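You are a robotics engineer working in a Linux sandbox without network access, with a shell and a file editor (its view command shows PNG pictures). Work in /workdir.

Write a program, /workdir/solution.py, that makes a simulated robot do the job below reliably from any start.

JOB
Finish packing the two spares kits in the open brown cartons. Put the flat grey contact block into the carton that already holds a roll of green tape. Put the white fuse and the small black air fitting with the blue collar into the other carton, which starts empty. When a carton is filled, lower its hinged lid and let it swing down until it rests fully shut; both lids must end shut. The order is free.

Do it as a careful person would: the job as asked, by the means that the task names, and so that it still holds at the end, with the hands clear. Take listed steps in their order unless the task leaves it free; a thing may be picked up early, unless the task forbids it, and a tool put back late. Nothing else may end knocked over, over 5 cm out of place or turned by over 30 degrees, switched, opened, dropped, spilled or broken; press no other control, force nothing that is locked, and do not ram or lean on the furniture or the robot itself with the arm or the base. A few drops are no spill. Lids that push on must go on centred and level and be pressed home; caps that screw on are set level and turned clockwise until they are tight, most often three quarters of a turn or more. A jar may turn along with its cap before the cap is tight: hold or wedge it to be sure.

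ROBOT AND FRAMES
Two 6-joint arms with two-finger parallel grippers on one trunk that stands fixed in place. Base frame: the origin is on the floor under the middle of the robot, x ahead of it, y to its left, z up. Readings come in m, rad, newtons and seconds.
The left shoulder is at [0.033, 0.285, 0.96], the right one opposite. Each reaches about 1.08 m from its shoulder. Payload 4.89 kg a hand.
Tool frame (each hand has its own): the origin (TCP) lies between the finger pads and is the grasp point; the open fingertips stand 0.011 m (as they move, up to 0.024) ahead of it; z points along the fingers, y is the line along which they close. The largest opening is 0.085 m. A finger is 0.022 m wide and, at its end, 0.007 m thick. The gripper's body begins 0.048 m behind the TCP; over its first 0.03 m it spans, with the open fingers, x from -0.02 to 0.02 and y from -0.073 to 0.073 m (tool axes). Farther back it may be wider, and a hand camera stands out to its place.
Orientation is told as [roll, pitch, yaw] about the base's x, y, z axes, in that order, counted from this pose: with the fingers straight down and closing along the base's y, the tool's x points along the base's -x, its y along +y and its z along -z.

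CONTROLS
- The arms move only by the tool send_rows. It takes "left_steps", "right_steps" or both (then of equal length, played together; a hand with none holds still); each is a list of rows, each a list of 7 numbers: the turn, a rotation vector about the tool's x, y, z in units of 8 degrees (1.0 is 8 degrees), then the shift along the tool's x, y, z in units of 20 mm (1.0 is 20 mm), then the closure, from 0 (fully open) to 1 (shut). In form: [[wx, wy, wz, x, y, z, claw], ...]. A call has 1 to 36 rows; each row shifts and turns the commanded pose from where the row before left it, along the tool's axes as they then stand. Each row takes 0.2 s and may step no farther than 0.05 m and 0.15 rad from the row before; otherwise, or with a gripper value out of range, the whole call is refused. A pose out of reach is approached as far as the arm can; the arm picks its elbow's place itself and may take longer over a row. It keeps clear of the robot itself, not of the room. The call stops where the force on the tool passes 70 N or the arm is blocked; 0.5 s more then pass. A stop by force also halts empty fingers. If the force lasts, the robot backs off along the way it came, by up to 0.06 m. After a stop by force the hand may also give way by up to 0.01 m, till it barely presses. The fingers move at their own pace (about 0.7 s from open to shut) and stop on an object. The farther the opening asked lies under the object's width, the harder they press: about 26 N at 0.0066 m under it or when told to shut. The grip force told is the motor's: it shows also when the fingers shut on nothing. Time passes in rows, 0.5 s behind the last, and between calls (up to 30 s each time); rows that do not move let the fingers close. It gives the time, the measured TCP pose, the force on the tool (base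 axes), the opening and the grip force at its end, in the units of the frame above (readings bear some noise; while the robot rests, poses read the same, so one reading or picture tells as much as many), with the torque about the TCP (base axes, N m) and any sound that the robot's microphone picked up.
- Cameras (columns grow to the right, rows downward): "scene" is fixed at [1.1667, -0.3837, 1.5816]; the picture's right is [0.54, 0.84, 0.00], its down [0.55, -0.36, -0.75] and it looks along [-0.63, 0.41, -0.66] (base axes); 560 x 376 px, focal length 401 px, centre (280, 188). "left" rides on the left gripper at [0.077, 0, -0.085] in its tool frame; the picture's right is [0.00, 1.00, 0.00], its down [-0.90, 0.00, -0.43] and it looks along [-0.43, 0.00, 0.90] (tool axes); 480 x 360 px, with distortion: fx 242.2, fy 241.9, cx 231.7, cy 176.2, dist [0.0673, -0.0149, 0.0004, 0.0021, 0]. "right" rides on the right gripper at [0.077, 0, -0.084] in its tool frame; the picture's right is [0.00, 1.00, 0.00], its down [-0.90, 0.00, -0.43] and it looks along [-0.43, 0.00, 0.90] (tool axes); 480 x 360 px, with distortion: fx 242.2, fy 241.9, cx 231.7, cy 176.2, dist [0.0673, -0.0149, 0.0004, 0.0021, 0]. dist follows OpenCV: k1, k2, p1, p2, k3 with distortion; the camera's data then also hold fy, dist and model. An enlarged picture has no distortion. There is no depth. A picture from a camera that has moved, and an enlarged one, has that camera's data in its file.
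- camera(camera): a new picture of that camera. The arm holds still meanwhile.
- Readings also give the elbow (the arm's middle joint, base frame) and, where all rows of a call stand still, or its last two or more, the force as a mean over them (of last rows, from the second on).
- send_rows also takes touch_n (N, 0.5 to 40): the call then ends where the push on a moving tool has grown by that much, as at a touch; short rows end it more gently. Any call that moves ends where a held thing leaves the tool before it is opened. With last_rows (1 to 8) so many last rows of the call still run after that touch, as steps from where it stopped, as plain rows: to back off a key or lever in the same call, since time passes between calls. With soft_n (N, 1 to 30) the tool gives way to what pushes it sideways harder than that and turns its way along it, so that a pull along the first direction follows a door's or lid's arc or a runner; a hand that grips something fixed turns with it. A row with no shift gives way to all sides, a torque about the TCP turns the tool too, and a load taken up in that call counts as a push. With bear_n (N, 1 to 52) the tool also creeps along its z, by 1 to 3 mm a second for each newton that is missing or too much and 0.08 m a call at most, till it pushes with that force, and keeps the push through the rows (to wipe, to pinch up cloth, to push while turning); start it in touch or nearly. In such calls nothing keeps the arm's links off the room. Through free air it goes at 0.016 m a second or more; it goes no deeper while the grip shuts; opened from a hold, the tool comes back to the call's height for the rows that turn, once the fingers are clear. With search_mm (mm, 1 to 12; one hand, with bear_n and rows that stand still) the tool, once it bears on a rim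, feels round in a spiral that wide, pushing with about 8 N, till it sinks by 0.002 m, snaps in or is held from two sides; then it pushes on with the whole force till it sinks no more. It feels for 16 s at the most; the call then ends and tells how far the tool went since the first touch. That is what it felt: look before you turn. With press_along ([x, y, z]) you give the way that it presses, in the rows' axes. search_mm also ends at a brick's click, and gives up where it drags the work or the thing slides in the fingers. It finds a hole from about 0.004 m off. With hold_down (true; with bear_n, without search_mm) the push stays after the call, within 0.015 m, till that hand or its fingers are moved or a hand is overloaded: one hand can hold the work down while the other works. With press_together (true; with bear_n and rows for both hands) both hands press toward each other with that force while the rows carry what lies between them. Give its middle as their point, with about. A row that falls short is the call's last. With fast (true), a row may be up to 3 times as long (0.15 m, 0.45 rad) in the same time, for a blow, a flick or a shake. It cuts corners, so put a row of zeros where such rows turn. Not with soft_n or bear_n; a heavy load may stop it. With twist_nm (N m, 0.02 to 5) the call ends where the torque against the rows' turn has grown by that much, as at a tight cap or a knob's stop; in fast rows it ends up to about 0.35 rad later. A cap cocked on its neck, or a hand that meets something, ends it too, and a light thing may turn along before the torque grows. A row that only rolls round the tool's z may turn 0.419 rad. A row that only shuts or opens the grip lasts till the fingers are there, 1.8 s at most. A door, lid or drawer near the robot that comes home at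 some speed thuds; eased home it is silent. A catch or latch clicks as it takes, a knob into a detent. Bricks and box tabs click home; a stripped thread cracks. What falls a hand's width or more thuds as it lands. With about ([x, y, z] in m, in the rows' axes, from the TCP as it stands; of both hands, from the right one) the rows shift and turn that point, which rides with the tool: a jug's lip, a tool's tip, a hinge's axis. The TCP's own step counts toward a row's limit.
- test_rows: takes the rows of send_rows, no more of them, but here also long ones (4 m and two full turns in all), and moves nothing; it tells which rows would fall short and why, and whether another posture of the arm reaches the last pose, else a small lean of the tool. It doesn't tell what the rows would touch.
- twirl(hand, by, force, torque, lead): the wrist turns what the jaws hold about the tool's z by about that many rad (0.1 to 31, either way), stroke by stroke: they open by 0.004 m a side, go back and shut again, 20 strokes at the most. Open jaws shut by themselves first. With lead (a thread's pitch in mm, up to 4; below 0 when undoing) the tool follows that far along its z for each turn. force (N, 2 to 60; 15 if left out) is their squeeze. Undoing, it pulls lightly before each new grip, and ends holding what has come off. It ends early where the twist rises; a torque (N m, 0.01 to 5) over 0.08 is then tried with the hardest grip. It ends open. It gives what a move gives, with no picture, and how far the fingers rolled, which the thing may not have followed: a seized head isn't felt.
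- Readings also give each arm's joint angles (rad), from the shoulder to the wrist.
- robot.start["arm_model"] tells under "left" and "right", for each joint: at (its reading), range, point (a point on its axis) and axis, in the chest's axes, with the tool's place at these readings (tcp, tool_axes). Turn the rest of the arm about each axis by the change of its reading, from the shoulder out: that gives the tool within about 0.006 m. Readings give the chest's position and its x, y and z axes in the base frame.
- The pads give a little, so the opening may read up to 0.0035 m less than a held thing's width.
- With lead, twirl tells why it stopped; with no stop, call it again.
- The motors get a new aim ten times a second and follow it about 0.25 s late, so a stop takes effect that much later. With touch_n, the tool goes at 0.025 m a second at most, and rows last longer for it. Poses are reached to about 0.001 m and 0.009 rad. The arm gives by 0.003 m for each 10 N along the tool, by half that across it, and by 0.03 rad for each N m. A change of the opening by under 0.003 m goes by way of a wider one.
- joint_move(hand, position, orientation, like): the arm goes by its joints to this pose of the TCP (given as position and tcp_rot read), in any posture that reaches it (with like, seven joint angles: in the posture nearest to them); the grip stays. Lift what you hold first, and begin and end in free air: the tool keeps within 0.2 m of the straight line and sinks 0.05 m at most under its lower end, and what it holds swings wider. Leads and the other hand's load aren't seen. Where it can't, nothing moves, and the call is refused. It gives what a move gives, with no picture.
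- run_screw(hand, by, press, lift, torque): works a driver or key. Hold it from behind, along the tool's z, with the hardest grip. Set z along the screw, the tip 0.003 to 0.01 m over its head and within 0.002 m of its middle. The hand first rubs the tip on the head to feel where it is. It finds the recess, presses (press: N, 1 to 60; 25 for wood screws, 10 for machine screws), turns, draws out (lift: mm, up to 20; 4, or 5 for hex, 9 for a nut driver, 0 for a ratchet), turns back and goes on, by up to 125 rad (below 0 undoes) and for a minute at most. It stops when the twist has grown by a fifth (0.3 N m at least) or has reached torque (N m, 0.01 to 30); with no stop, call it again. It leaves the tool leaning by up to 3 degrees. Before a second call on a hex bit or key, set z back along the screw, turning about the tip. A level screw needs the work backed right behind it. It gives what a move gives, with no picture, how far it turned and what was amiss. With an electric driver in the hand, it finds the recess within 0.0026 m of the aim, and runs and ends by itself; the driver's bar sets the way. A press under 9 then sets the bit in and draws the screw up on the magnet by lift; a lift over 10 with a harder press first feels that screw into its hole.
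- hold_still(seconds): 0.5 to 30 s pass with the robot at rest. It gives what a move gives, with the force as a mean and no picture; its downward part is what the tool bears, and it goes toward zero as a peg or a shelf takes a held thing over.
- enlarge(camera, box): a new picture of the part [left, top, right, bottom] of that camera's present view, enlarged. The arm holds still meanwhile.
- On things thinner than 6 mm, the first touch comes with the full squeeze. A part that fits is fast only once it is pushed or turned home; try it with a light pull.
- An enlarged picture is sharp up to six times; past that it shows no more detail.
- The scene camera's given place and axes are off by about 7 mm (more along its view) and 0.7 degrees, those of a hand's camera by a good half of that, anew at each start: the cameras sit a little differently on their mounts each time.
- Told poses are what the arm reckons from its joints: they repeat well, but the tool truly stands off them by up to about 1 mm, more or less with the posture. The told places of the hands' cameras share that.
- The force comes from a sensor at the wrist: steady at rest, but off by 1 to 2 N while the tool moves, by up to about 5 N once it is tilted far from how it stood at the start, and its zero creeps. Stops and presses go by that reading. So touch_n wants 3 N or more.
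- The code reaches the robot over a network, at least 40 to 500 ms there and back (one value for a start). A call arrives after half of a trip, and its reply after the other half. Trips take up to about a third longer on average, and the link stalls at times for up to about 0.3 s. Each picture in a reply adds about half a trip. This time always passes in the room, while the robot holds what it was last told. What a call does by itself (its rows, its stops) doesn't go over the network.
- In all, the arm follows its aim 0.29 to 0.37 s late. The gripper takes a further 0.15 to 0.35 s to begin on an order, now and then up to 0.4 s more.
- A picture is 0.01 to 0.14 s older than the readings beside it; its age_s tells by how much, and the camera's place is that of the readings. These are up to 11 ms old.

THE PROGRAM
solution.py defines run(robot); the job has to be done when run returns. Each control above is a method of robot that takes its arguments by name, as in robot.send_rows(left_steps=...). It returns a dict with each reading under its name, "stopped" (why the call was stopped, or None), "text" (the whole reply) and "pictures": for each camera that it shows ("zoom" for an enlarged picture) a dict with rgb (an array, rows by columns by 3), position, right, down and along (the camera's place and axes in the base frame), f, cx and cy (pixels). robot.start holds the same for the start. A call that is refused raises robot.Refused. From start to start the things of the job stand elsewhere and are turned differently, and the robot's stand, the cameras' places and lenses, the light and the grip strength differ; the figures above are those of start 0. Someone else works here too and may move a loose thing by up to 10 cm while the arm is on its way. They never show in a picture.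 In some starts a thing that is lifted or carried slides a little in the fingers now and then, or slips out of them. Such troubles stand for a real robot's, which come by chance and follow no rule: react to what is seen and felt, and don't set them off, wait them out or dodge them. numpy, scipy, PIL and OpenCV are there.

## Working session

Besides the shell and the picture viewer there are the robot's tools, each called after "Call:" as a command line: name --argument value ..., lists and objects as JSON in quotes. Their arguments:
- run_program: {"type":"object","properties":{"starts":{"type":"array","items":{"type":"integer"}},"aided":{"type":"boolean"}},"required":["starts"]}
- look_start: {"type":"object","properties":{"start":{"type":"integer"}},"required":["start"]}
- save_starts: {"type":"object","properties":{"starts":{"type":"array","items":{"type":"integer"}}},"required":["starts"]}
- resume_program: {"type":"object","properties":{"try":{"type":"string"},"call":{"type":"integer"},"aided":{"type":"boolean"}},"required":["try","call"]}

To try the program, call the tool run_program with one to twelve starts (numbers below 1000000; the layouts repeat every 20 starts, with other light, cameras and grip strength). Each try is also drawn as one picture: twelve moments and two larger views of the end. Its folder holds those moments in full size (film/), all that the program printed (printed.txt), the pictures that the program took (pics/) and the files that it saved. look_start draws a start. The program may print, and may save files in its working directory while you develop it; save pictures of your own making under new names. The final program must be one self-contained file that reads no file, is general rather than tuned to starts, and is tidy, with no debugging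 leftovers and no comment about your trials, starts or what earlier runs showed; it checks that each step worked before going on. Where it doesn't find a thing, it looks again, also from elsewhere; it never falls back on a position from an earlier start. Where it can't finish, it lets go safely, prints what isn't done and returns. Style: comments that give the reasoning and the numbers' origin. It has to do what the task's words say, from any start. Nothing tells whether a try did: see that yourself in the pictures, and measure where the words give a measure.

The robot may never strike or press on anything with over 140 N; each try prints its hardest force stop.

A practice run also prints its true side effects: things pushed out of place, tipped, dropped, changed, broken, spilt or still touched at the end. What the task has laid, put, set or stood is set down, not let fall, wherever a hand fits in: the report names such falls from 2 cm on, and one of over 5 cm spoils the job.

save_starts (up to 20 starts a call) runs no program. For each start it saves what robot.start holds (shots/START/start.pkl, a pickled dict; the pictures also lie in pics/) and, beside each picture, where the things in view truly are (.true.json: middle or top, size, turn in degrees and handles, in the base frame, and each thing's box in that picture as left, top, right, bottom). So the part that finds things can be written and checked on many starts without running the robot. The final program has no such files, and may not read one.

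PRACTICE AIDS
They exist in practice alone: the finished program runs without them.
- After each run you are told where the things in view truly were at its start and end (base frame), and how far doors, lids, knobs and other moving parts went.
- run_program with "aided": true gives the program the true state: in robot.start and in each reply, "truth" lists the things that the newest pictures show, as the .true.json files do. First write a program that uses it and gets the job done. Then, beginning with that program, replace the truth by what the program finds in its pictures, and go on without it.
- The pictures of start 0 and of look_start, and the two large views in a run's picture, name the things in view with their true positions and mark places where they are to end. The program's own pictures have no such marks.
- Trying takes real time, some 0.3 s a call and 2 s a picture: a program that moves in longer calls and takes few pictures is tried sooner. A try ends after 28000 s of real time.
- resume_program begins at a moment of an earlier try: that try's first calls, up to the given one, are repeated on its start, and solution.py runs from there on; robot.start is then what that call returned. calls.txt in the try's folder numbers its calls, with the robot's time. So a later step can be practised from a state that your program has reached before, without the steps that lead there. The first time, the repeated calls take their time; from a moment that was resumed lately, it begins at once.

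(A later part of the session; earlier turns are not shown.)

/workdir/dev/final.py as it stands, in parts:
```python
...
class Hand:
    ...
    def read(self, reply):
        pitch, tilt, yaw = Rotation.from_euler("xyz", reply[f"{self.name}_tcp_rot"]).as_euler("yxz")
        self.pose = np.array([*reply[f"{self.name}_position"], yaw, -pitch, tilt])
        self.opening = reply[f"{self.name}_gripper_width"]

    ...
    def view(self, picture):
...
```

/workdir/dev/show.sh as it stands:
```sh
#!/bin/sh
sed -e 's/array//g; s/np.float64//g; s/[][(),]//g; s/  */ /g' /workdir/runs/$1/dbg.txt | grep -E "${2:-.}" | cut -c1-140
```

Call:
run_program --starts '[41,43,45,46,48,49,50,51]' --aided true

```text
start 41: the program ran to its end; ended at 199 s after 95 calls; force stops 0; side effects: none; picture: runs/010_start41/film.png
truly, at the start (base frame, m): contact block middle [0.64, 0.08, 0.808], turned -90.0 degrees; mains coil carton top [0.67, 0.25, 0.803], turned 0.0 degrees; mains coil carton lid middle [0.67, 0.359, 0.955], turned to 110.1 degrees (shut 0.0, open 150.0); fuse middle [0.66, -0.02, 0.807], turned -90.0 degrees; low volt carton top [0.65, -0.2, 0.803], turned -180.0 degrees; air fitting middle [0.74, 0.03, 0.811], turned -90.0 degrees; low volt carton lid middle [0.65, -0.309, 0.955], turned to 110.1 degrees (shut 0.0, open 150.0)
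truly, at the end (base frame, m): mains coil carton lid middle [0.67, 0.247, 0.878], turned to -0.0 degrees (shut 0.0, open 150.0); fuse middle [0.636, -0.2, 0.81], turned 1.0 degrees; low volt carton top [0.65, -0.2, 0.803], turned 180.0 degrees; air fitting middle [0.674, -0.2, 0.814], turned -103.0 degrees; low volt carton lid middle [0.65, -0.197, 0.878], turned to -0.0 degrees (shut 0.0, open 150.0)
truly, parts that move: mains coil carton lid turns from 0 (shut) to 150 (open) degrees: 110.1 at the start, -0 to 110.1 on the way, -0 at the end; low volt carton lid turns from 0 (shut) to 150 (open) degrees: 110.1 at the start, -0 to 110.1 on the way, -0 at the end; stop button slides from 0 (shut) to 4 (open) mm: -0 at the start, -0 to -0 on the way, -0 at the end; pick button slides from 0 (shut) to 4 (open) mm: -0 at the start, -0 to -0 on the way, -0 at the end; run button slides from 0 (shut) to 4 (open) mm: -0 at the start, -0 to -0 on the way, -0 at the end; lower button slides from 0 (shut) to 4 (open) mm: -0 at the start, -0 to -0 on the way, -0 at the end; test button slides from 0 (shut) to 4 (open) mm: -0 at the start, -0 to -0 on the way, -0 at the end; belt speed dial turns from -60 (shut) to 60 (open) degrees: 0 at the start, 0 to 0 on the way, 0 at the end
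The air fitting: it slipped out of the fingers.
Both kits are packed and shut.
time 198.9

start 43: the program ran to its end; ended at 251 s after 129 calls; force stops 0; side effects: none; picture: runs/010_start43/film.png
truly, at the start (base frame, m): contact block middle [0.64, -0.02, 0.808], turned -90.0 degrees; mains coil carton top [0.67, 0.15, 0.803], turned 0.0 degrees; mains coil carton lid middle [0.67, 0.258, 0.955], turned to 110.1 degrees (shut 0.0, open 150.0); fuse middle [0.66, -0.12, 0.807], turned -90.0 degrees; low volt carton top [0.65, -0.3, 0.803], turned 180.0 degrees; air fitting middle [0.74, -0.07, 0.811], turned -90.0 degrees; low volt carton lid middle [0.65, -0.409, 0.955], turned to 110.1 degrees (shut 0.0, open 150.0); carton middle [0.65, -0.3, 0.838], turned 180.0 degrees
truly, at the end (base frame, m): mains coil carton lid middle [0.67, 0.147, 0.878], turned to -0.0 degrees (shut 0.0, open 150.0); fuse middle [0.638, -0.302, 0.81], turned 0.0 degrees; low volt carton top [0.65, -0.3, 0.803], turned 180.0 degrees; air fitting middle [0.685, -0.302, 0.814], turned -90.0 degrees; low volt carton lid middle [0.65, -0.297, 0.878], turned to -0.0 degrees (shut 0.0, open 150.0)
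truly, parts that move: mains coil carton lid turns from 0 (shut) to 150 (open) degrees: 110.1 at the start, -0 to 110.1 on the way, -0 at the end; low volt carton lid turns from 0 (shut) to 150 (open) degrees: 110.1 at the start, -0 to 110.1 on the way, -0 at the end; stop button slides from 0 (shut) to 4 (open) mm: -0 at the start, -0 to -0 on the way, -0 at the end; pick button slides from 0 (shut) to 4 (open) mm: -0 at the start, -0 to -0 on the way, -0 at the end; run button slides from 0 (shut) to 4 (open) mm: -0 at the start, -0 to -0 on the way, -0 at the end; lower button slides from 0 (shut) to 4 (open) mm: -0 at the start, -0 to -0 on the way, -0 at the end; test button slides from 0 (shut) to 4 (open) mm: -0 at the start, -0 to -0 on the way, -0 at the end; belt speed dial turns from -60 (shut) to 60 (open) degrees: 0 at the start, 0 to 0 on the way, 0 at the end
The fuse: it slipped out of the fingers.
The fuse: it slipped out of the fingers.
Both kits are packed and shut.
time 251.4

start 45: the program ran to its end; ended at 219 s after 105 calls; force stops 0; side effects: none; picture: runs/010_start45/film.png
truly, at the start (base frame, m): contact block middle [0.59, 0.13, 0.808], turned -90.0 degrees; mains coil carton top [0.62, 0.3, 0.803], turned 0.0 degrees; mains coil carton lid middle [0.62, 0.409, 0.955], turned to 110.1 degrees (shut 0.0, open 150.0); fuse middle [0.61, 0.03, 0.807], turned -90.0 degrees; low volt carton top [0.6, -0.15, 0.803], turned -180.0 degrees; air fitting middle [0.69, 0.08, 0.811], turned -90.0 degrees; low volt carton lid middle [0.6, -0.259, 0.955], turned to 110.1 degrees (shut 0.0, open 150.0)
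truly, at the end (base frame, m): mains coil carton lid middle [0.62, 0.297, 0.878], turned to -0.0 degrees (shut 0.0, open 150.0); fuse middle [0.59, -0.151, 0.81], turned 0.0 degrees; low volt carton top [0.6, -0.15, 0.803], turned 180.0 degrees; air fitting middle [0.635, -0.151, 0.814], turned -90.0 degrees; low volt carton lid middle [0.6, -0.147, 0.878], turned to -0.0 degrees (shut 0.0, open 150.0); worn jaw pad middle [0.57, 0.54, 0.802], turned -90.0 degrees
truly, parts that move: mains coil carton lid turns from 0 (shut) to 150 (open) degrees: 110.1 at the start, -0 to 110.1 on the way, -0 at the end; low volt carton lid turns from 0 (shut) to 150 (open) degrees: 110.1 at the start, -0 to 110.1 on the way, -0 at the end; stop button slides from 0 (shut) to 4 (open) mm: -0 at the start, -0 to -0 on the way, -0 at the end; pick button slides from 0 (shut) to 4 (open) mm: -0 at the start, -0 to -0 on the way, -0 at the end; run button slides from 0 (shut) to 4 (open) mm: -0 at the start, -0 to -0 on the way, -0 at the end; lower button slides from 0 (shut) to 4 (open) mm: -0 at the start, -0 to -0 on the way, -0 at the end; test button slides from 0 (shut) to 4 (open) mm: -0 at the start, -0 to -0 on the way, -0 at the end; belt speed dial turns from -60 (shut) to 60 (open) degrees: 0 at the start, 0 to 0 on the way, 0 at the end
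The contact block: it no longer lies where it did.
Both kits are packed and shut.
time 219.1

start 46: the program ran to its end; ended at 191 s after 98 calls; force stops 0; side effects: none; picture: runs/010_start46/film.png
truly, at the start (base frame, m): contact block middle [0.54, -0.02, 0.808], turned -90.0 degrees; mains coil carton top [0.57, 0.15, 0.803], turned 0.0 degrees; mains coil carton lid middle [0.57, 0.259, 0.955], turned to 110.1 degrees (shut 0.0, open 150.0); fuse middle [0.56, -0.12, 0.807], turned -90.0 degrees; low volt carton top [0.55, -0.3, 0.803], turned -180.0 degrees; air fitting middle [0.64, -0.07, 0.811], turned -90.0 degrees; low volt carton lid middle [0.55, -0.409, 0.955], turned to 110.1 degrees (shut 0.0, open 150.0); carton middle [0.55, -0.3, 0.838], turned -180.0 degrees; stop button middle [0.72, -0.292, 0.858], slid to -0.0 (shut 0.0, open 0.004); pick button middle [0.72, -0.339, 0.858], slid to -0.0 (shut 0.0, open 0.004); run button middle [0.72, -0.245, 0.858], slid to -0.0 (shut 0.0, open 0.004); lower button middle [0.72, -0.386, 0.858], slid to -0.0 (shut 0.0, open 0.004); test button middle [0.72, -0.433, 0.858], slid to -0.0 (shut 0.0, open 0.004)
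truly, at the end (base frame, m): mains coil carton lid middle [0.57, 0.147, 0.878], turned to -0.0 degrees (shut 0.0, open 150.0); fuse middle [0.536, -0.299, 0.81], turned 0.0 degrees; low volt carton top [0.55, -0.3, 0.803], turned 180.0 degrees; air fitting middle [0.584, -0.3, 0.814], turned -91.0 degrees; low volt carton lid middle [0.55, -0.297, 0.878], turned to -0.0 degrees (shut 0.0, open 150.0); worn jaw pad middle [0.52, 0.39, 0.802], turned -90.0 degrees; carton middle [0.55, -0.3, 0.838], turned 180.0 degrees; ink pad middle [0.497, 0.618, 0.808], turned -90.0 degrees
truly, parts that move: mains coil carton lid turns from 0 (shut) to 150 (open) degrees: 110.1 at the start, -0 to 110.1 on the way, -0 at the end; low volt carton lid turns from 0 (shut) to 150 (open) degrees: 110.1 at the start, -0 to 110.1 on the way, -0 at the end; stop button slides from 0 (shut) to 4 (open) mm: -0 at the start, -0 to -0 on the way, -0 at the end; pick button slides from 0 (shut) to 4 (open) mm: -0 at the start, -0 to -0 on the way, -0 at the end; run button slides from 0 (shut) to 4 (open) mm: -0 at the start, -0 to -0 on the way, -0 at the end; lower button slides from 0 (shut) to 4 (open) mm: -0 at the start, -0 to -0 on the way, -0 at the end; test button slides from 0 (shut) to 4 (open) mm: -0 at the start, -0 to -0 on the way, -0 at the end; motor connector turns from 0 (shut) to 70 (open) degrees: 0 at the start, 0 to 0 on the way, 0 at the end
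Both kits are packed and shut.
time 191.3

start 48: the program ran to its end; ended at 240 s after 108 calls; force stops 0; side effects: none; picture: runs/010_start48/film.png
truly, at the start (base frame, m): contact block middle [0.59, 0.08, 0.808], turned -90.0 degrees; mains coil carton top [0.62, 0.25, 0.803], turned 0.0 degrees; mains coil carton lid middle [0.62, 0.358, 0.955], turned to 110.1 degrees (shut 0.0, open 150.0); fuse middle [0.61, -0.02, 0.807], turned -90.0 degrees; low volt carton top [0.6, -0.2, 0.803], turned 180.0 degrees; air fitting middle [0.69, 0.03, 0.811], turned -90.0 degrees; low volt carton lid middle [0.6, -0.309, 0.955], turned to 110.1 degrees (shut 0.0, open 150.0); carton middle [0.62, 0.25, 0.838], turned 0.0 degrees; insulating tape middle [0.62, 0.25, 0.812], turned -90.0 degrees; worn jaw pad middle [0.57, 0.49, 0.802], turned -90.0 degrees; contactor middle [0.894, 0.542, 1.072], turned -90.0 degrees
truly, at the end (base frame, m): mains coil carton lid middle [0.62, 0.247, 0.878], turned to -0.0 degrees (shut 0.0, open 150.0); fuse middle [0.584, -0.199, 0.81], turned -1.0 degrees; low volt carton top [0.6, -0.2, 0.803], turned 180.0 degrees; air fitting middle [0.634, -0.199, 0.814], turned -90.0 degrees; low volt carton lid middle [0.6, -0.197, 0.878], turned to -0.0 degrees (shut 0.0, open 150.0); worn jaw pad middle [0.57, 0.49, 0.802], turned -90.0 degrees
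truly, parts that move: mains coil carton lid turns from 0 (shut) to 150 (open) degrees: 110.1 at the start, -0 to 110.1 on the way, -0 at the end; low volt carton lid turns from 0 (shut) to 150 (open) degrees: 110.1 at the start, -0 to 110.1 on the way, -0 at the end; motor connector turns from 0 (shut) to 70 (open) degrees: 0 at the start, 0 to 0 on the way, 0 at the end; pick button slides from 0 (shut) to 4 (open) mm: -0 at the start, -0 to -0 on the way, -0 at the end; lower button slides from 0 (shut) to 4 (open) mm: -0 at the start, -0 to -0 on the way, -0 at the end; stop button slides from 0 (shut) to 4 (open) mm: -0 at the start, -0 to -0 on the way, -0 at the end; test button slides from 0 (shut) to 4 (open) mm: -0 at the start, -0 to -0 on the way, -0 at the end; run button slides from 0 (shut) to 4 (open) mm: -0 at the start, -0 to -0 on the way, -0 at the end
The contact block: it no longer lies where it did.
Both kits are packed and shut.
time 239.9

start 49: the program ran to its end; ended at 228 s after 98 calls; force stops 0; side effects: none; picture: runs/010_start49/film.png
truly, at the start (base frame, m): contact block middle [0.74, -0.07, 0.808], turned -90.0 degrees; mains coil carton top [0.77, 0.1, 0.803], turned 0.0 degrees; mains coil carton lid middle [0.77, 0.208, 0.955], turned to 110.1 degrees (shut 0.0, open 150.0); fuse middle [0.76, -0.17, 0.807], turned -90.0 degrees; low volt carton top [0.75, -0.35, 0.803], turned 180.0 degrees; air fitting middle [0.84, -0.12, 0.811], turned -90.0 degrees; low volt carton lid middle [0.75, -0.459, 0.955], turned to 110.1 degrees (shut 0.0, open 150.0)
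truly, at the end (base frame, m): mains coil carton lid middle [0.77, 0.097, 0.878], turned to -0.0 degrees (shut 0.0, open 150.0); fuse middle [0.734, -0.35, 0.81], turned 179.0 degrees; low volt carton top [0.75, -0.35, 0.803], turned 180.0 degrees; air fitting middle [0.784, -0.35, 0.814], turned -90.0 degrees; low volt carton lid middle [0.75, -0.347, 0.878], turned to -0.0 degrees (shut 0.0, open 150.0)
truly, parts that move: mains coil carton lid turns from 0 (shut) to 150 (open) degrees: 110.1 at the start, -0 to 110.1 on the way, -0 at the end; low volt carton lid turns from 0 (shut) to 150 (open) degrees: 110.1 at the start, -0 to 110.1 on the way, -0 at the end; motor connector turns from 0 (shut) to 70 (open) degrees: 0 at the start, 0 to 0 on the way, 0 at the end; pick button slides from 0 (shut) to 4 (open) mm: -0 at the start, -0 to -0 on the way, -0 at the end; stop button slides from 0 (shut) to 4 (open) mm: -0 at the start, -0 to -0 on the way, -0 at the end; lower button slides from 0 (shut) to 4 (open) mm: -0 at the start, -0 to -0 on the way, -0 at the end; run button slides from 0 (shut) to 4 (open) mm: -0 at the start, -0 to -0 on the way, -0 at the end; test button slides from 0 (shut) to 4 (open) mm: -0 at the start, -0 to -0 on the way, -0 at the end
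Both kits are packed and shut.
time 227.3

start 50: the program ran to its end; ended at 206 s after 94 calls; force stops 0; side effects: none; picture: runs/010_start50/film.png
truly, at the start (base frame, m): contact block middle [0.74, 0.03, 0.808], turned -90.0 degrees; mains coil carton top [0.77, 0.2, 0.803], turned 0.0 degrees; mains coil carton lid middle [0.77, 0.308, 0.955], turned to 110.1 degrees (shut 0.0, open 150.0); fuse middle [0.76, -0.07, 0.807], turned -90.0 degrees; low volt carton top [0.75, -0.25, 0.803], turned 180.0 degrees; air fitting middle [0.84, -0.02, 0.811], turned -90.0 degrees; low volt carton lid middle [0.75, -0.359, 0.955], turned to 110.1 degrees (shut 0.0, open 150.0); carton middle [0.75, -0.25, 0.838], turned 180.0 degrees
truly, at the end (base frame, m): mains coil carton lid middle [0.77, 0.197, 0.878], turned to -0.0 degrees (shut 0.0, open 150.0); fuse middle [0.739, -0.249, 0.81], turned 179.0 degrees; low volt carton top [0.75, -0.25, 0.803], turned 180.0 degrees; air fitting middle [0.783, -0.191, 0.811], turned 20.0 degrees; low volt carton lid middle [0.75, -0.247, 0.878], turned to -0.0 degrees (shut 0.0, open 150.0)
truly, parts that move: mains coil carton lid turns from 0 (shut) to 150 (open) degrees: 110.1 at the start, -0 to 110.1 on the way, -0 at the end; low volt carton lid turns from 0 (shut) to 150 (open) degrees: 110.1 at the start, -0 to 110.1 on the way, -0 at the end; front clamp jaw slides from -2 (shut) to 6 (open) mm: -0 at the start, -0 to -0 on the way, -0 at the end; motor connector turns from 0 (shut) to 70 (open) degrees: 0 at the start, 0 to 0 on the way, 0 at the end; lift head slides from 0 (shut) to 94 (open) mm: -0 at the start, -0 to -0 on the way, -0 at the end; stop button slides from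 0 (shut) to 4 (open) mm: -0 at the start, -0 to -0 on the way, -0 at the end; pick button slides from 0 (shut) to 4 (open) mm: -0 at the start, -0 to -0 on the way, -0 at the end; run button slides from 0 (shut) to 4 (open) mm: -0 at the start, -0 to -0 on the way, -0 at the end
The air fitting: it slipped out of the fingers.
Both kits are packed and shut.
time 205.6

start 51: the program ran to its end; ended at 228 s after 121 calls; force stops 0; side effects: none; picture: runs/010_start51/film.png
truly, at the start (base frame, m): contact block middle [0.54, 0.08, 0.808], turned -90.0 degrees; mains coil carton top [0.57, 0.25, 0.803], turned 0.0 degrees; mains coil carton lid middle [0.57, 0.358, 0.955], turned to 110.1 degrees (shut 0.0, open 150.0); fuse middle [0.56, -0.02, 0.807], turned -90.0 degrees; low volt carton top [0.55, -0.2, 0.803], turned 180.0 degrees; air fitting middle [0.64, 0.03, 0.811], turned -90.0 degrees; low volt carton lid middle [0.55, -0.309, 0.955], turned to 110.1 degrees (shut 0.0, open 150.0); carton middle [0.55, -0.2, 0.838], turned 180.0 degrees; carton middle [0.57, 0.25, 0.838], turned 0.0 degrees; insulating tape middle [0.57, 0.25, 0.812], turned -90.0 degrees; stop button middle [0.72, -0.192, 0.858], slid to -0.0 (shut 0.0, open 0.004); pick button middle [0.72, -0.239, 0.858], slid to -0.0 (shut 0.0, open 0.004); run button middle [0.72, -0.145, 0.858], slid to -0.0 (shut 0.0, open 0.004); lower button middle [0.72, -0.286, 0.858], slid to -0.0 (shut 0.0, open 0.004); test button middle [0.72, -0.333, 0.858], slid to -0.0 (shut 0.0, open 0.004); belt speed dial middle [0.77, -0.213, 0.861], turned to 0.0 degrees (shut -60.0, open 60.0)
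truly, at the end (base frame, m): mains coil carton lid middle [0.57, 0.247, 0.878], turned to -0.0 degrees (shut 0.0, open 150.0); fuse middle [0.542, -0.198, 0.81], turned 0.0 degrees; low volt carton top [0.55, -0.2, 0.803], turned 180.0 degrees; air fitting middle [0.586, -0.199, 0.814], turned -105.0 degrees; low volt carton lid middle [0.55, -0.197, 0.878], turned to -0.0 degrees (shut 0.0, open 150.0); worn jaw pad middle [0.52, 0.49, 0.802], turned -90.0 degrees
truly, parts that move: mains coil carton lid turns from 0 (shut) to 150 (open) degrees: 110.1 at the start, -0 to 110.1 on the way, -0 at the end; low volt carton lid turns from 0 (shut) to 150 (open) degrees: 110.1 at the start, -0 to 110.1 on the way, -0 at the end; stop button slides from 0 (shut) to 4 (open) mm: -0 at the start, -0 to -0 on the way, -0 at the end; pick button slides from 0 (shut) to 4 (open) mm: -0 at the start, -0 to -0 on the way, -0 at the end; run button slides from 0 (shut) to 4 (open) mm: -0 at the start, -0 to -0 on the way, -0 at the end; lower button slides from 0 (shut) to 4 (open) mm: -0 at the start, -0 to -0 on the way, -0 at the end; test button slides from 0 (shut) to 4 (open) mm: -0 at the start, -0 to -0 on the way, -0 at the end; belt speed dial turns from -60 (shut) to 60 (open) degrees: 0 at the start, 0 to 0 on the way, 0 at the end
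The contact block: it no longer lies where it did.
Both kits are packed and shut.
time 227.8
```

```bash
cd /workdir; dev/show.sh 010_start43 | sed -n '/fuse/,$p' | head -50; echo; dev/show.sh 010_start48 | head -32; dev/show.sh 010_start50 'slip|STOP|TEXT|touch'
```

```text
 124 #20 find fuse 0.19 663.4 -123. 800.2 89 False err 3.4 -3. 0.2 -1 0 sc 60.0
 128 #21 find fuse 0.11 662.5 -121.1 800.2 -89 False err 2.5 -1.1 0.2 1 0 sc 59.0
 128 plan right 14 38 -88.6 5. -0.3 5. 639.4 -300.8 829.6 0.5s
 136 #22 shift -4.4 -1.7 true -2.5 1.1 sc 53.0
 142 touch -0.2 w 38.5
 143 #23 shift 1.4 -5.8 true 1.9 1.2 sc 47.0
 148 STOP stopped in row 11 right hand: the held thing left the tool; the commanded pose is now the measured one
 148 The fuse: it slipped out of the fingers.
 152 #24 carton 653. -301.2 800.1 179.6 109.7 0.98
 156 #26 find fuse 0.11 664.5 -119.5 800. -89 False err 2.5 -0.5 0. 0 7 sc 61.0
 156 plan right 14 38 -89.1 5. -0.4 5. 639.6 -301.1 829.4 0.6s
 164 #27 shift -2. -4. true -2.5 0.5 sc 55.0
 171 touch -0.2 w 38.1
 172 #28 shift 0.2 -7.9 true -0.5 0.5 sc 51.0
 176 STOP stopped in row 8 right hand: the held thing left the tool; the commanded pose is now the measured one
 176 The fuse: it slipped out of the fingers.
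 181 #29 carton 652.8 -301.5 800. 179.6 109.6 0.99
 184 #31 find fuse 0.11 659.1 -120.9 799.8 -84 False err 2.1 -0.9 -0.2 1 85 sc 63.0
 184 plan right 14 38 -84.5 5. -0.4 5. 639.4 -301.4 829.2 0.6s
 193 #32 shift -2.3 -2.8 true -2.1 0.9 sc 54.0
 199 touch 0.2 w 38.5
 200 #33 shift 0.7 -5.6 true 0.4 1.1 sc 46.0
 207 #34 carton 651.1 -301.1 801.4 180.1 112.3 1.0
 215 touch -0.3 w 13.6
 220 #35 carton 652.8 -301.4 800.3 179.6 109.6 0.99
 223 #37 carton 654.1 -300.4 797.8 180. 109.1 0.99
 244 touch -1.4 w 59.8
 247 #38 carton 653.4 -301.5 801.1 179.9 -1.7 0.98
 251 Both kits are packed and shut.
 251 time 251.4

 4 #0 carton 620.6 248.3 799.2 0.3 110.2 0.99
 11 #2 carton 600.3 -199.8 799.3 179.4 109.9 0.99
 13 #3 carton 599.9 -199.5 799.8 179.3 109.9 1.0
 22 #5 find conta 0.19 590.3 79.4 799.5 0 False err 0.3 -0.6 -0.5 0 0 sc 93.0
 26 #6 find conta 0.11 590.9 79.4 799.5 0 False err 0.9 -0.6 -0.5 0 0 sc 69.0
 26 plan left 52 76 -0.4 10. 0.3 10. 619.3 248.5 844.8 0.1s
 33 #7 shift None true -47.9 -76.4 sc 1.0
 33 The contact block: it no longer lies where it did.
 37 #8 find conta 0.11 544.2 1.8 799.5 -14 False err 1.2 -1.2 -0.5 0 0 sc 81.0
 40 #9 find conta 0.11 544.4 2.7 799.5 -14 False err 1.4 -0.3 -0.5 0 0 sc 72.0
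 40 plan left 52 76 -14.1 10. 0.3 10. 619.3 248.5 844.8 0.1s
 47 #10 shift -1.8 -0.6 true -1.4 0.3 sc 68.0
 54 touch -0.3 w 76.4
 55 #11 shift -0.7 1.2 true -1.2 1.3 sc 62.0
 65 #12 carton 620. 249.2 799.6 0.2 104.9 0.9
 72 touch 0.2 w 52.0
 78 #13 carton 620.1 248.2 799.6 360.2 110.1 0.99
 82 #15 carton 620.2 248. 800.2 360.3 110. 0.99
 105 touch -1.4 w 60.1
 109 #16 carton 620.3 248.5 800.8 360.1 -1.7 0.99
 116 #17 find air f 0.19 688.8 29.5 799.3 0 True err -1.2 -0.5 -0.7 -90 0 sc 0
 119 #18 find air f 0.11 689.3 30. 799.3 0 True err -0.7 -0. -0.7 -90 0 sc 0
 119 plan right 18 42 0. 25. -0.7 25. 626. -199.8 830. 0.6s
 126 #19 shift 0.3 0.5 true 0.7 0. sc 0
 133 touch 0.3 w 41.6
 134 #20 shift 0.5 -0.2 true 0.7 -0.5 sc 0
 143 #21 carton 601. -198.7 799.8 179.3 110.3 0.93
 152 touch 0.3 w 17.9
 158 #22 carton 600.1 -199.5 799.9 179.3 110. 1.0
 162 #24 find fuse 0.19 610.5 -21.5 799.6 -89 False err 0.5 -1.5 -0.4 1 0 sc 63.0
 166 #25 find fuse 0.11 611.7 -20.2 799.6 89 False err 1.7 -0.2 -0.4 -1 0 sc 62.0
 166 plan right 14 38 -90.6 10. -0.7 10. 580.3 -199.3 829.6 0.5s
 40 touch -0.2 w 76.5
 56 touch -0.3 w 52.0
 86 touch -1.5 w 60.5
 113 touch -0.1 w 42.5
 122 STOP stopped in row 23 right hand: the held thing left the tool; the commanded pose is now the measured one
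 122 The air fitting: it slipped out of the fingers.
 149 touch -0.4 w 38.7
 166 touch -0.4 w 13.5
 197 touch -1.1 w 60.0
```

Call:
run_program --starts '[52,53,54,55,56,58,59,60]' --aided true

```text
start 52: the program ran to its end; ended at 192 s after 106 calls; force stops 0; side effects: none; picture: runs/011_start52/film.png
truly, at the start (base frame, m): contact block middle [0.54, 0.08, 0.808], turned -90.0 degrees; mains coil carton top [0.57, 0.25, 0.803], turned 0.0 degrees; mains coil carton lid middle [0.57, 0.359, 0.955], turned to 110.1 degrees (shut 0.0, open 150.0); fuse middle [0.56, -0.02, 0.807], turned -90.0 degrees; low volt carton top [0.55, -0.2, 0.803], turned -180.0 degrees; air fitting middle [0.64, 0.03, 0.811], turned -90.0 degrees; low volt carton lid middle [0.55, -0.309, 0.955], turned to 110.1 degrees (shut 0.0, open 150.0); front clamp jaw middle [0.783, 0.571, 1.114], slid to -0.0 (shut -0.002, open 0.006); carton middle [0.57, 0.25, 0.838], turned 0.0 degrees; lift head middle [0.827, 0.565, 1.189], slid to -0.0 (shut 0.0, open 0.094); insulating tape middle [0.57, 0.25, 0.812], turned -90.0 degrees; contactor middle [0.844, 0.542, 1.072], turned -90.0 degrees; motor connector middle [0.801, 0.454, 0.866], turned to 0.0 degrees (shut 0.0, open 70.0); worn jaw pad middle [0.52, 0.49, 0.802], turned -90.0 degrees
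truly, at the end (base frame, m): mains coil carton lid middle [0.57, 0.247, 0.878], turned to -0.0 degrees (shut 0.0, open 150.0); fuse middle [0.534, -0.198, 0.81], turned -180.0 degrees; low volt carton top [0.55, -0.2, 0.803], turned 180.0 degrees; air fitting middle [0.583, -0.199, 0.814], turned -157.0 degrees; low volt carton lid middle [0.55, -0.197, 0.878], turned to -0.0 degrees (shut 0.0, open 150.0); front clamp jaw middle [0.783, 0.571, 1.114], slid to -0.0 (shut -0.002, open 0.006); worn jaw pad middle [0.52, 0.49, 0.802], turned -90.0 degrees; lift head middle [0.827, 0.565, 1.189], slid to -0.0 (shut 0.0, open 0.094)
truly, parts that move: mains coil carton lid turns from 0 (shut) to 150 (open) degrees: 110.1 at the start, -0 to 110.1 on the way, -0 at the end; low volt carton lid turns from 0 (shut) to 150 (open) degrees: 110.1 at the start, -0 to 110.1 on the way, -0 at the end; front clamp jaw slides from -2 (shut) to 6 (open) mm: -0 at the start, -0 to -0 on the way, -0 at the end; lift head slides from 0 (shut) to 94 (open) mm: -0 at the start, -0 to -0 on the way, -0 at the end; motor connector turns from 0 (shut) to 70 (open) degrees: 0 at the start, 0 to 0 on the way, 0 at the end; stop button slides from 0 (shut) to 4 (open) mm: -0 at the start, -0 to -0 on the way, -0 at the end; run button slides from 0 (shut) to 4 (open) mm: -0 at the start, -0 to -0 on the way, -0 at the end; pick button slides from 0 (shut) to 4 (open) mm: -0 at the start, -0 to -0 on the way, -0 at the end
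The air fitting: it no longer lies where it did.
Both kits are packed and shut.
time 191.9

start 53: the program ran to its end; ended at 202 s after 97 calls; force stops 0; side effects: none; picture: runs/011_start53/film.png
truly, at the start (base frame, m): contact block middle [0.69, 0.08, 0.808], turned -90.0 degrees; mains coil carton top [0.72, 0.25, 0.803], turned 0.0 degrees; mains coil carton lid middle [0.72, 0.358, 0.955], turned to 110.1 degrees (shut 0.0, open 150.0); fuse middle [0.71, -0.02, 0.807], turned -90.0 degrees; low volt carton top [0.7, -0.2, 0.803], turned 180.0 degrees; air fitting middle [0.79, 0.03, 0.811], turned -90.0 degrees; low volt carton lid middle [0.7, -0.309, 0.955], turned to 110.1 degrees (shut 0.0, open 150.0); carton middle [0.72, 0.25, 0.838], turned 0.0 degrees; carton middle [0.7, -0.2, 0.838], turned 180.0 degrees; insulating tape middle [0.72, 0.25, 0.812], turned -90.0 degrees
truly, at the end (base frame, m): mains coil carton lid middle [0.72, 0.247, 0.878], turned to -0.0 degrees (shut 0.0, open 150.0); fuse middle [0.678, -0.202, 0.81], turned 0.0 degrees; low volt carton top [0.7, -0.2, 0.803], turned 180.0 degrees; air fitting middle [0.724, -0.201, 0.814], turned -90.0 degrees; low volt carton lid middle [0.7, -0.197, 0.878], turned to -0.0 degrees (shut 0.0, open 150.0)
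truly, parts that move: mains coil carton lid turns from 0 (shut) to 150 (open) degrees: 110.1 at the start, -0 to 110.1 on the way, -0 at the end; low volt carton lid turns from 0 (shut) to 150 (open) degrees: 110.1 at the start, -0 to 110.1 on the way, -0 at the end; stop button slides from 0 (shut) to 4 (open) mm: -0 at the start, -0 to -0 on the way, -0 at the end; pick button slides from 0 (shut) to 4 (open) mm: -0 at the start, -0 to -0 on the way, -0 at the end; run button slides from 0 (shut) to 4 (open) mm: -0 at the start, -0 to -0 on the way, -0 at the end; lower button slides from 0 (shut) to 4 (open) mm: -0 at the start, -0 to -0 on the way, -0 at the end; belt speed dial turns from -60 (shut) to 60 (open) degrees: 0 at the start, 0 to 0 on the way, 0 at the end; test button slides from 0 (shut) to 4 (open) mm: -0 at the start, -0 to -0 on the way, -0 at the end
Both kits are packed and shut.
time 202.3

start 54: the program ran to its end; ended at 282 s after 117 calls; force stops 0; side effects: none; picture: runs/011_start54/film.png
truly, at the start (base frame, m): contact block middle [0.69, 0.03, 0.808], turned -90.0 degrees; mains coil carton top [0.72, 0.2, 0.803], turned 0.0 degrees; mains coil carton lid middle [0.72, 0.308, 0.955], turned to 110.1 degrees (shut 0.0, open 150.0); fuse middle [0.71, -0.07, 0.807], turned -90.0 degrees; low volt carton top [0.7, -0.25, 0.803], turned 180.0 degrees; air fitting middle [0.79, -0.02, 0.811], turned -90.0 degrees; low volt carton lid middle [0.7, -0.359, 0.955], turned to 110.1 degrees (shut 0.0, open 150.0); carton middle [0.7, -0.25, 0.838], turned 180.0 degrees; carton middle [0.72, 0.2, 0.838], turned 0.0 degrees; insulating tape middle [0.72, 0.2, 0.812], turned -90.0 degrees
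truly, at the end (base frame, m): contact block middle [0.658, 0.089, 0.808], turned -123.0 degrees; mains coil carton top [0.72, 0.2, 0.803], turned 0.0 degrees; mains coil carton lid middle [0.72, 0.309, 0.955], turned to 110.1 degrees (shut 0.0, open 150.0); fuse middle [0.682, -0.253, 0.81], turned 1.0 degrees; low volt carton top [0.7, -0.25, 0.803], turned 180.0 degrees; air fitting middle [0.734, -0.252, 0.814], turned -89.0 degrees; low volt carton lid middle [0.7, -0.247, 0.878], turned to -0.0 degrees (shut 0.0, open 150.0)
truly, parts that move: mains coil carton lid turns from 0 (shut) to 150 (open) degrees: 110.1 at the start, 110.1 to 110.1 on the way, 110.1 at the end; low volt carton lid turns from 0 (shut) to 150 (open) degrees: 110.1 at the start, -0 to 110.1 on the way, -0 at the end; stop button slides from 0 (shut) to 4 (open) mm: -0 at the start, -0 to -0 on the way, -0 at the end; pick button slides from 0 (shut) to 4 (open) mm: -0 at the start, -0 to -0 on the way, -0 at the end; run button slides from 0 (shut) to 4 (open) mm: -0 at the start, -0 to -0 on the way, -0 at the end; lower button slides from 0 (shut) to 4 (open) mm: -0 at the start, -0 to -0 on the way, -0 at the end; test button slides from 0 (shut) to 4 (open) mm: -0 at the start, -0 to -0 on the way, -0 at the end; belt speed dial turns from -60 (shut) to 60 (open) degrees: 0 at the start, 0 to 0 on the way, 0 at the end
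The contact block: it no longer lies where it did.
The contact block: it no longer lies where it did.
The contact block: it no longer lies where it did.
The contact block: it no longer lies where it did.
The contact block: it no longer lies where it did.
The contact block: it no longer lies where it did.
The contact block: it no longer lies where it did.
The contact block: it no longer lies where it did.
Not done: the contact block is not in the carton with the tape; the lid of the carton with the tape is not shut.
time 281.8

start 55: the program ran to its end; ended at 210 s after 98 calls; force stops 0; side effects: none; picture: runs/011_start55/film.png
truly, at the start (base frame, m): contact block middle [0.59, 0.08, 0.808], turned -90.0 degrees; mains coil carton top [0.62, 0.25, 0.803], turned 0.0 degrees; mains coil carton lid middle [0.62, 0.359, 0.955], turned to 110.1 degrees (shut 0.0, open 150.0); fuse middle [0.61, -0.02, 0.807], turned -90.0 degrees; low volt carton top [0.6, -0.2, 0.803], turned -180.0 degrees; air fitting middle [0.69, 0.03, 0.811], turned -90.0 degrees; low volt carton lid middle [0.6, -0.309, 0.955], turned to 110.1 degrees (shut 0.0, open 150.0); carton middle [0.62, 0.25, 0.838], turned 0.0 degrees; insulating tape middle [0.62, 0.25, 0.812], turned -90.0 degrees; carton middle [0.6, -0.2, 0.838], turned -180.0 degrees
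truly, at the end (base frame, m): mains coil carton lid middle [0.62, 0.247, 0.878], turned to -0.0 degrees (shut 0.0, open 150.0); fuse middle [0.587, -0.198, 0.81], turned -1.0 degrees; low volt carton top [0.6, -0.2, 0.803], turned 180.0 degrees; air fitting middle [0.635, -0.198, 0.814], turned -91.0 degrees; low volt carton lid middle [0.6, -0.197, 0.878], turned to -0.0 degrees (shut 0.0, open 150.0); worn jaw pad middle [0.57, 0.49, 0.802], turned -90.0 degrees
truly, parts that move: mains coil carton lid turns from 0 (shut) to 150 (open) degrees: 110.1 at the start, -0 to 110.1 on the way, -0 at the end; low volt carton lid turns from 0 (shut) to 150 (open) degrees: 110.1 at the start, -0 to 110.1 on the way, -0 at the end; front clamp jaw slides from -2 (shut) to 6 (open) mm: -0 at the start, -0 to -0 on the way, -0 at the end; lift head slides from 0 (shut) to 94 (open) mm: -0 at the start, -0 to -0 on the way, -0 at the end; stop button slides from 0 (shut) to 4 (open) mm: -0 at the start, -0 to -0 on the way, -0 at the end; pick button slides from 0 (shut) to 4 (open) mm: -0 at the start, -0 to -0 on the way, -0 at the end; run button slides from 0 (shut) to 4 (open) mm: -0 at the start, -0 to -0 on the way, -0 at the end; lower button slides from 0 (shut) to 4 (open) mm: -0 at the start, -0 to -0 on the way, -0 at the end
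Both kits are packed and shut.
time 210.0

start 56: the program ran to its end; ended at 205 s after 98 calls; force stops 0; side effects: none; picture: runs/011_start56/film.png
truly, at the start (base frame, m): contact block middle [0.69, -0.07, 0.808], turned -90.0 degrees; mains coil carton top [0.72, 0.1, 0.803], turned 0.0 degrees; mains coil carton lid middle [0.72, 0.209, 0.955], turned to 110.1 degrees (shut 0.0, open 150.0); fuse middle [0.71, -0.17, 0.807], turned -90.0 degrees; low volt carton top [0.7, -0.35, 0.803], turned -180.0 degrees; air fitting middle [0.79, -0.12, 0.811], turned -90.0 degrees; low volt carton lid middle [0.7, -0.459, 0.955], turned to 110.1 degrees (shut 0.0, open 150.0); carton middle [0.7, -0.35, 0.838], turned -180.0 degrees
truly, at the end (base frame, m): mains coil carton lid middle [0.72, 0.097, 0.878], turned to -0.0 degrees (shut 0.0, open 150.0); fuse middle [0.682, -0.348, 0.81], turned -180.0 degrees; low volt carton top [0.7, -0.35, 0.803], turned 180.0 degrees; air fitting middle [0.733, -0.347, 0.814], turned -90.0 degrees; low volt carton lid middle [0.7, -0.347, 0.878], turned to -0.0 degrees (shut 0.0, open 150.0)
truly, parts that move: mains coil carton lid turns from 0 (shut) to 150 (open) degrees: 110.1 at the start, -0 to 110.1 on the way, -0 at the end; low volt carton lid turns from 0 (shut) to 150 (open) degrees: 110.1 at the start, -0 to 110.1 on the way, -0 at the end; front clamp jaw slides from -2 (shut) to 6 (open) mm: -0 at the start, -0 to -0 on the way, -0 at the end; motor connector turns from 0 (shut) to 70 (open) degrees: 0 at the start, 0 to 0 on the way, 0 at the end; lift head slides from 0 (shut) to 94 (open) mm: -0 at the start, -0 to -0 on the way, -0 at the end; pick button slides from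 0 (shut) to 4 (open) mm: -0 at the start, -0 to -0 on the way, -0 at the end; stop button slides from 0 (shut) to 4 (open) mm: -0 at the start, -0 to -0 on the way, -0 at the end; lower button slides from 0 (shut) to 4 (open) mm: -0 at the start, -0 to -0 on the way, -0 at the end
Both kits are packed and shut.
time 204.5

start 58: the program ran to its end; ended at 225 s after 112 calls; force stops 0; side effects: none; picture: runs/011_start58/film.png
truly, at the start (base frame, m): contact block middle [0.74, -0.07, 0.808], turned -90.0 degrees; mains coil carton top [0.77, 0.1, 0.803], turned 0.0 degrees; mains coil carton lid middle [0.77, 0.209, 0.955], turned to 110.1 degrees (shut 0.0, open 150.0); fuse middle [0.76, -0.17, 0.807], turned -90.0 degrees; low volt carton top [0.75, -0.35, 0.803], turned -180.0 degrees; air fitting middle [0.84, -0.12, 0.811], turned -90.0 degrees; low volt carton lid middle [0.75, -0.459, 0.955], turned to 110.1 degrees (shut 0.0, open 150.0)
truly, at the end (base frame, m): mains coil carton lid middle [0.77, 0.097, 0.878], turned to -0.0 degrees (shut 0.0, open 150.0); fuse middle [0.733, -0.347, 0.81], turned 179.0 degrees; low volt carton top [0.75, -0.35, 0.803], turned 180.0 degrees; air fitting middle [0.785, -0.347, 0.814], turned -90.0 degrees; low volt carton lid middle [0.75, -0.347, 0.878], turned to -0.0 degrees (shut 0.0, open 150.0)
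truly, parts that move: mains coil carton lid turns from 0 (shut) to 150 (open) degrees: 110.1 at the start, -0 to 110.1 on the way, -0 at the end; low volt carton lid turns from 0 (shut) to 150 (open) degrees: 110.1 at the start, -0 to 110.1 on the way, -0 at the end; motor connector turns from 0 (shut) to 70 (open) degrees: 0 at the start, 0 to 0 on the way, 0 at the end; run button slides from 0 (shut) to 4 (open) mm: -0 at the start, -0 to -0 on the way, -0 at the end; stop button slides from 0 (shut) to 4 (open) mm: -0 at the start, -0 to -0 on the way, -0 at the end; pick button slides from 0 (shut) to 4 (open) mm: -0 at the start, -0 to -0 on the way, -0 at the end; lower button slides from 0 (shut) to 4 (open) mm: -0 at the start, -0 to -0 on the way, -0 at the end; belt speed dial turns from -60 (shut) to 60 (open) degrees: 0 at the start, 0 to 0 on the way, 0 at the end
The fuse: it no longer lies where it did.
Both kits are packed and shut.
time 224.9

start 59: the program ran to its end; ended at 237 s after 113 calls; force stops 0; side effects: none; picture: runs/011_start59/film.png
truly, at the start (base frame, m): contact block middle [0.74, -0.02, 0.808], turned -90.0 degrees; mains coil carton top [0.77, 0.15, 0.803], turned 0.0 degrees; mains coil carton lid middle [0.77, 0.258, 0.955], turned to 110.1 degrees (shut 0.0, open 150.0); fuse middle [0.76, -0.12, 0.807], turned -90.0 degrees; low volt carton top [0.75, -0.3, 0.803], turned 180.0 degrees; air fitting middle [0.84, -0.07, 0.811], turned -90.0 degrees; low volt carton lid middle [0.75, -0.409, 0.955], turned to 110.1 degrees (shut 0.0, open 150.0); carton middle [0.75, -0.3, 0.838], turned 180.0 degrees
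truly, at the end (base frame, m): mains coil carton lid middle [0.77, 0.147, 0.878], turned to -0.0 degrees (shut 0.0, open 150.0); fuse middle [0.735, -0.299, 0.81], turned 180.0 degrees; low volt carton top [0.75, -0.3, 0.803], turned 180.0 degrees; air fitting middle [0.782, -0.299, 0.814], turned -90.0 degrees; low volt carton lid middle [0.75, -0.297, 0.878], turned to -0.0 degrees (shut 0.0, open 150.0)
truly, parts that move: mains coil carton lid turns from 0 (shut) to 150 (open) degrees: 110.1 at the start, -0 to 110.1 on the way, -0 at the end; low volt carton lid turns from 0 (shut) to 150 (open) degrees: 110.1 at the start, -0 to 110.1 on the way, -0 at the end; pick button slides from 0 (shut) to 4 (open) mm: -0 at the start, -0 to -0 on the way, -0 at the end; stop button slides from 0 (shut) to 4 (open) mm: -0 at the start, -0 to -0 on the way, -0 at the end; lower button slides from 0 (shut) to 4 (open) mm: -0 at the start, -0 to -0 on the way, -0 at the end; run button slides from 0 (shut) to 4 (open) mm: -0 at the start, -0 to -0 on the way, -0 at the end; test button slides from 0 (shut) to 4 (open) mm: -0 at the start, -0 to -0 on the way, -0 at the end; belt speed dial turns from -60 (shut) to 60 (open) degrees: 0 at the start, 0 to 0 on the way, 0 at the end
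The contact block: it slipped out of the fingers.
Both kits are packed and shut.
time 236.7

start 60: the program ran to its end; ended at 258 s after 138 calls; force stops 0; side effects: none; picture: runs/011_start60/film.png
truly, at the start (base frame, m): contact block middle [0.64, 0.03, 0.808], turned -90.0 degrees; mains coil carton top [0.67, 0.2, 0.803], turned 0.0 degrees; mains coil carton lid middle [0.67, 0.308, 0.955], turned to 110.1 degrees (shut 0.0, open 150.0); fuse middle [0.66, -0.07, 0.807], turned -90.0 degrees; low volt carton top [0.65, -0.25, 0.803], turned 180.0 degrees; air fitting middle [0.74, -0.02, 0.811], turned -90.0 degrees; low volt carton lid middle [0.65, -0.359, 0.955], turned to 110.1 degrees (shut 0.0, open 150.0); carton middle [0.67, 0.2, 0.838], turned 0.0 degrees; carton middle [0.65, -0.25, 0.838], turned 180.0 degrees; insulating tape middle [0.67, 0.2, 0.812], turned -90.0 degrees
truly, at the end (base frame, m): mains coil carton lid middle [0.67, 0.197, 0.878], turned to -0.0 degrees (shut 0.0, open 150.0); fuse middle [0.64, -0.249, 0.81], turned 0.0 degrees; low volt carton top [0.65, -0.25, 0.803], turned 180.0 degrees; air fitting middle [0.684, -0.25, 0.814], turned -69.0 degrees; low volt carton lid middle [0.65, -0.247, 0.878], turned to -0.0 degrees (shut 0.0, open 150.0)
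truly, parts that move: mains coil carton lid turns from 0 (shut) to 150 (open) degrees: 110.1 at the start, -0 to 110.1 on the way, -0 at the end; low volt carton lid turns from 0 (shut) to 150 (open) degrees: 110.1 at the start, -0 to 110.1 on the way, -0 at the end; stop button slides from 0 (shut) to 4 (open) mm: -0 at the start, -0 to -0 on the way, -0 at the end; pick button slides from 0 (shut) to 4 (open) mm: -0 at the start, -0 to -0 on the way, -0 at the end; run button slides from 0 (shut) to 4 (open) mm: -0 at the start, -0 to -0 on the way, -0 at the end; lower button slides from 0 (shut) to 4 (open) mm: -0 at the start, -0 to -0 on the way, -0 at the end; test button slides from 0 (shut) to 4 (open) mm: -0 at the start, -0 to -0 on the way, -0 at the end; belt speed dial turns from -60 (shut) to 60 (open) degrees: 0 at the start, 0 to 0 on the way, 0 at the end
The contact block: it slipped out of the fingers.
The air fitting: it no longer lies where it did.
Both kits are packed and shut.
time 257.8
```

```bash
cd /workdir; dev/show.sh 011_start54 | head -24; cat >> dev/tv.py <<'E'
def lv(l):
    """view of a new-format log entry"""
    h=Hand.__new__(Hand);h.pose=l['pose'];h.opening=l['w'];h.lens_offset=l['off'];return h.view(l['pic'])
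def load(r): return pickle.load(open(f'runs/{r}/log.pkl','rb'))
def sheet(ims,cols=3,name='dev/v.png',h=360):
    ims=[cv2.resize(np.ascontiguousarray(np.asarray(i).astype(np.uint8)),(h*4//3,h)) for i in ims]
    while len(ims)%cols: ims.append(ims[0]*0)
    cv2.imwrite(name,np.vstack([np.hstack(ims[k:k+cols]) for k in range(0,len(ims),cols)])[...,::-1])
E
cat > dev/t1.py <<'E'
exec(open('dev/tv.py').read())
L=load('011_start54')
S=[k for k,l in enumerate(L) if l.get('tag')=='shift'][:3]
sheet([L[k]['pic']['rgb'] for k in (S[1]-1,S[1],S[2])])
E
python3 dev/t1.py
```

```text
 4 #0 carton 700.3 -252.5 800.8 180.4 109.3 1.0
 12 #2 carton 721.1 198.9 799.4 0. 109.9 0.98
 16 #4 find conta 0.19 691.7 29.1 800.1 0 False err 1.7 -0.9 0.1 0 0 sc 86.0
 21 #5 find conta 0.11 691.7 29.1 800.1 -1 False err 1.7 -0.9 0.1 -1 0 sc 80.0
 21 plan left 52 76 -0.5 15. 0. 15. 718.6 199. 846. 0.1s
 27 #6 shift None true -33.7 59.9 sc 0.0
 27 The contact block: it no longer lies where it did.
 31 #7 find conta 0.11 658.4 84.6 800.1 -33 False err 0.4 -4.4 0.1 0 0 sc 56.0
 34 #8 find conta 0.11 657.8 85.5 800.1 -33 False err -0.2 -3.5 0.1 0 0 sc 60.0
 34 plan left None 1.1s
 34 plan right None 1.0s
 34 plan left 76 85 -123.3 0. -90. 0. 647.8 15.5 815.5 0.3s
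 45 #9 shift None true 0.2 3.5 sc 15.0
 45 The contact block: it no longer lies where it did.
 52 #10 find conta 0.11 658.5 85.6 800.1 -33 False err 0.5 -3.4 0.1 0 0 sc 59.0
 52 plan left None 1.2s
 52 plan right None 1.2s
 52 plan left 76 85 -123.4 0. -90. 0. 648.5 15.6 815.5 0.3s
 64 #11 shift None true -0.5 3.4 sc 16.0
 64 The contact block: it no longer lies where it did.
 71 #12 find conta 0.11 658.2 85.1 800.1 -33 False err 0.2 -3.9 0.1 0 0 sc 61.0
 71 plan left None 1.0s
 71 plan right None 1.0s
 71 plan left 76 85 -123.4 0. -90. 0. 648.2 15.1 815.5 0.3s
```

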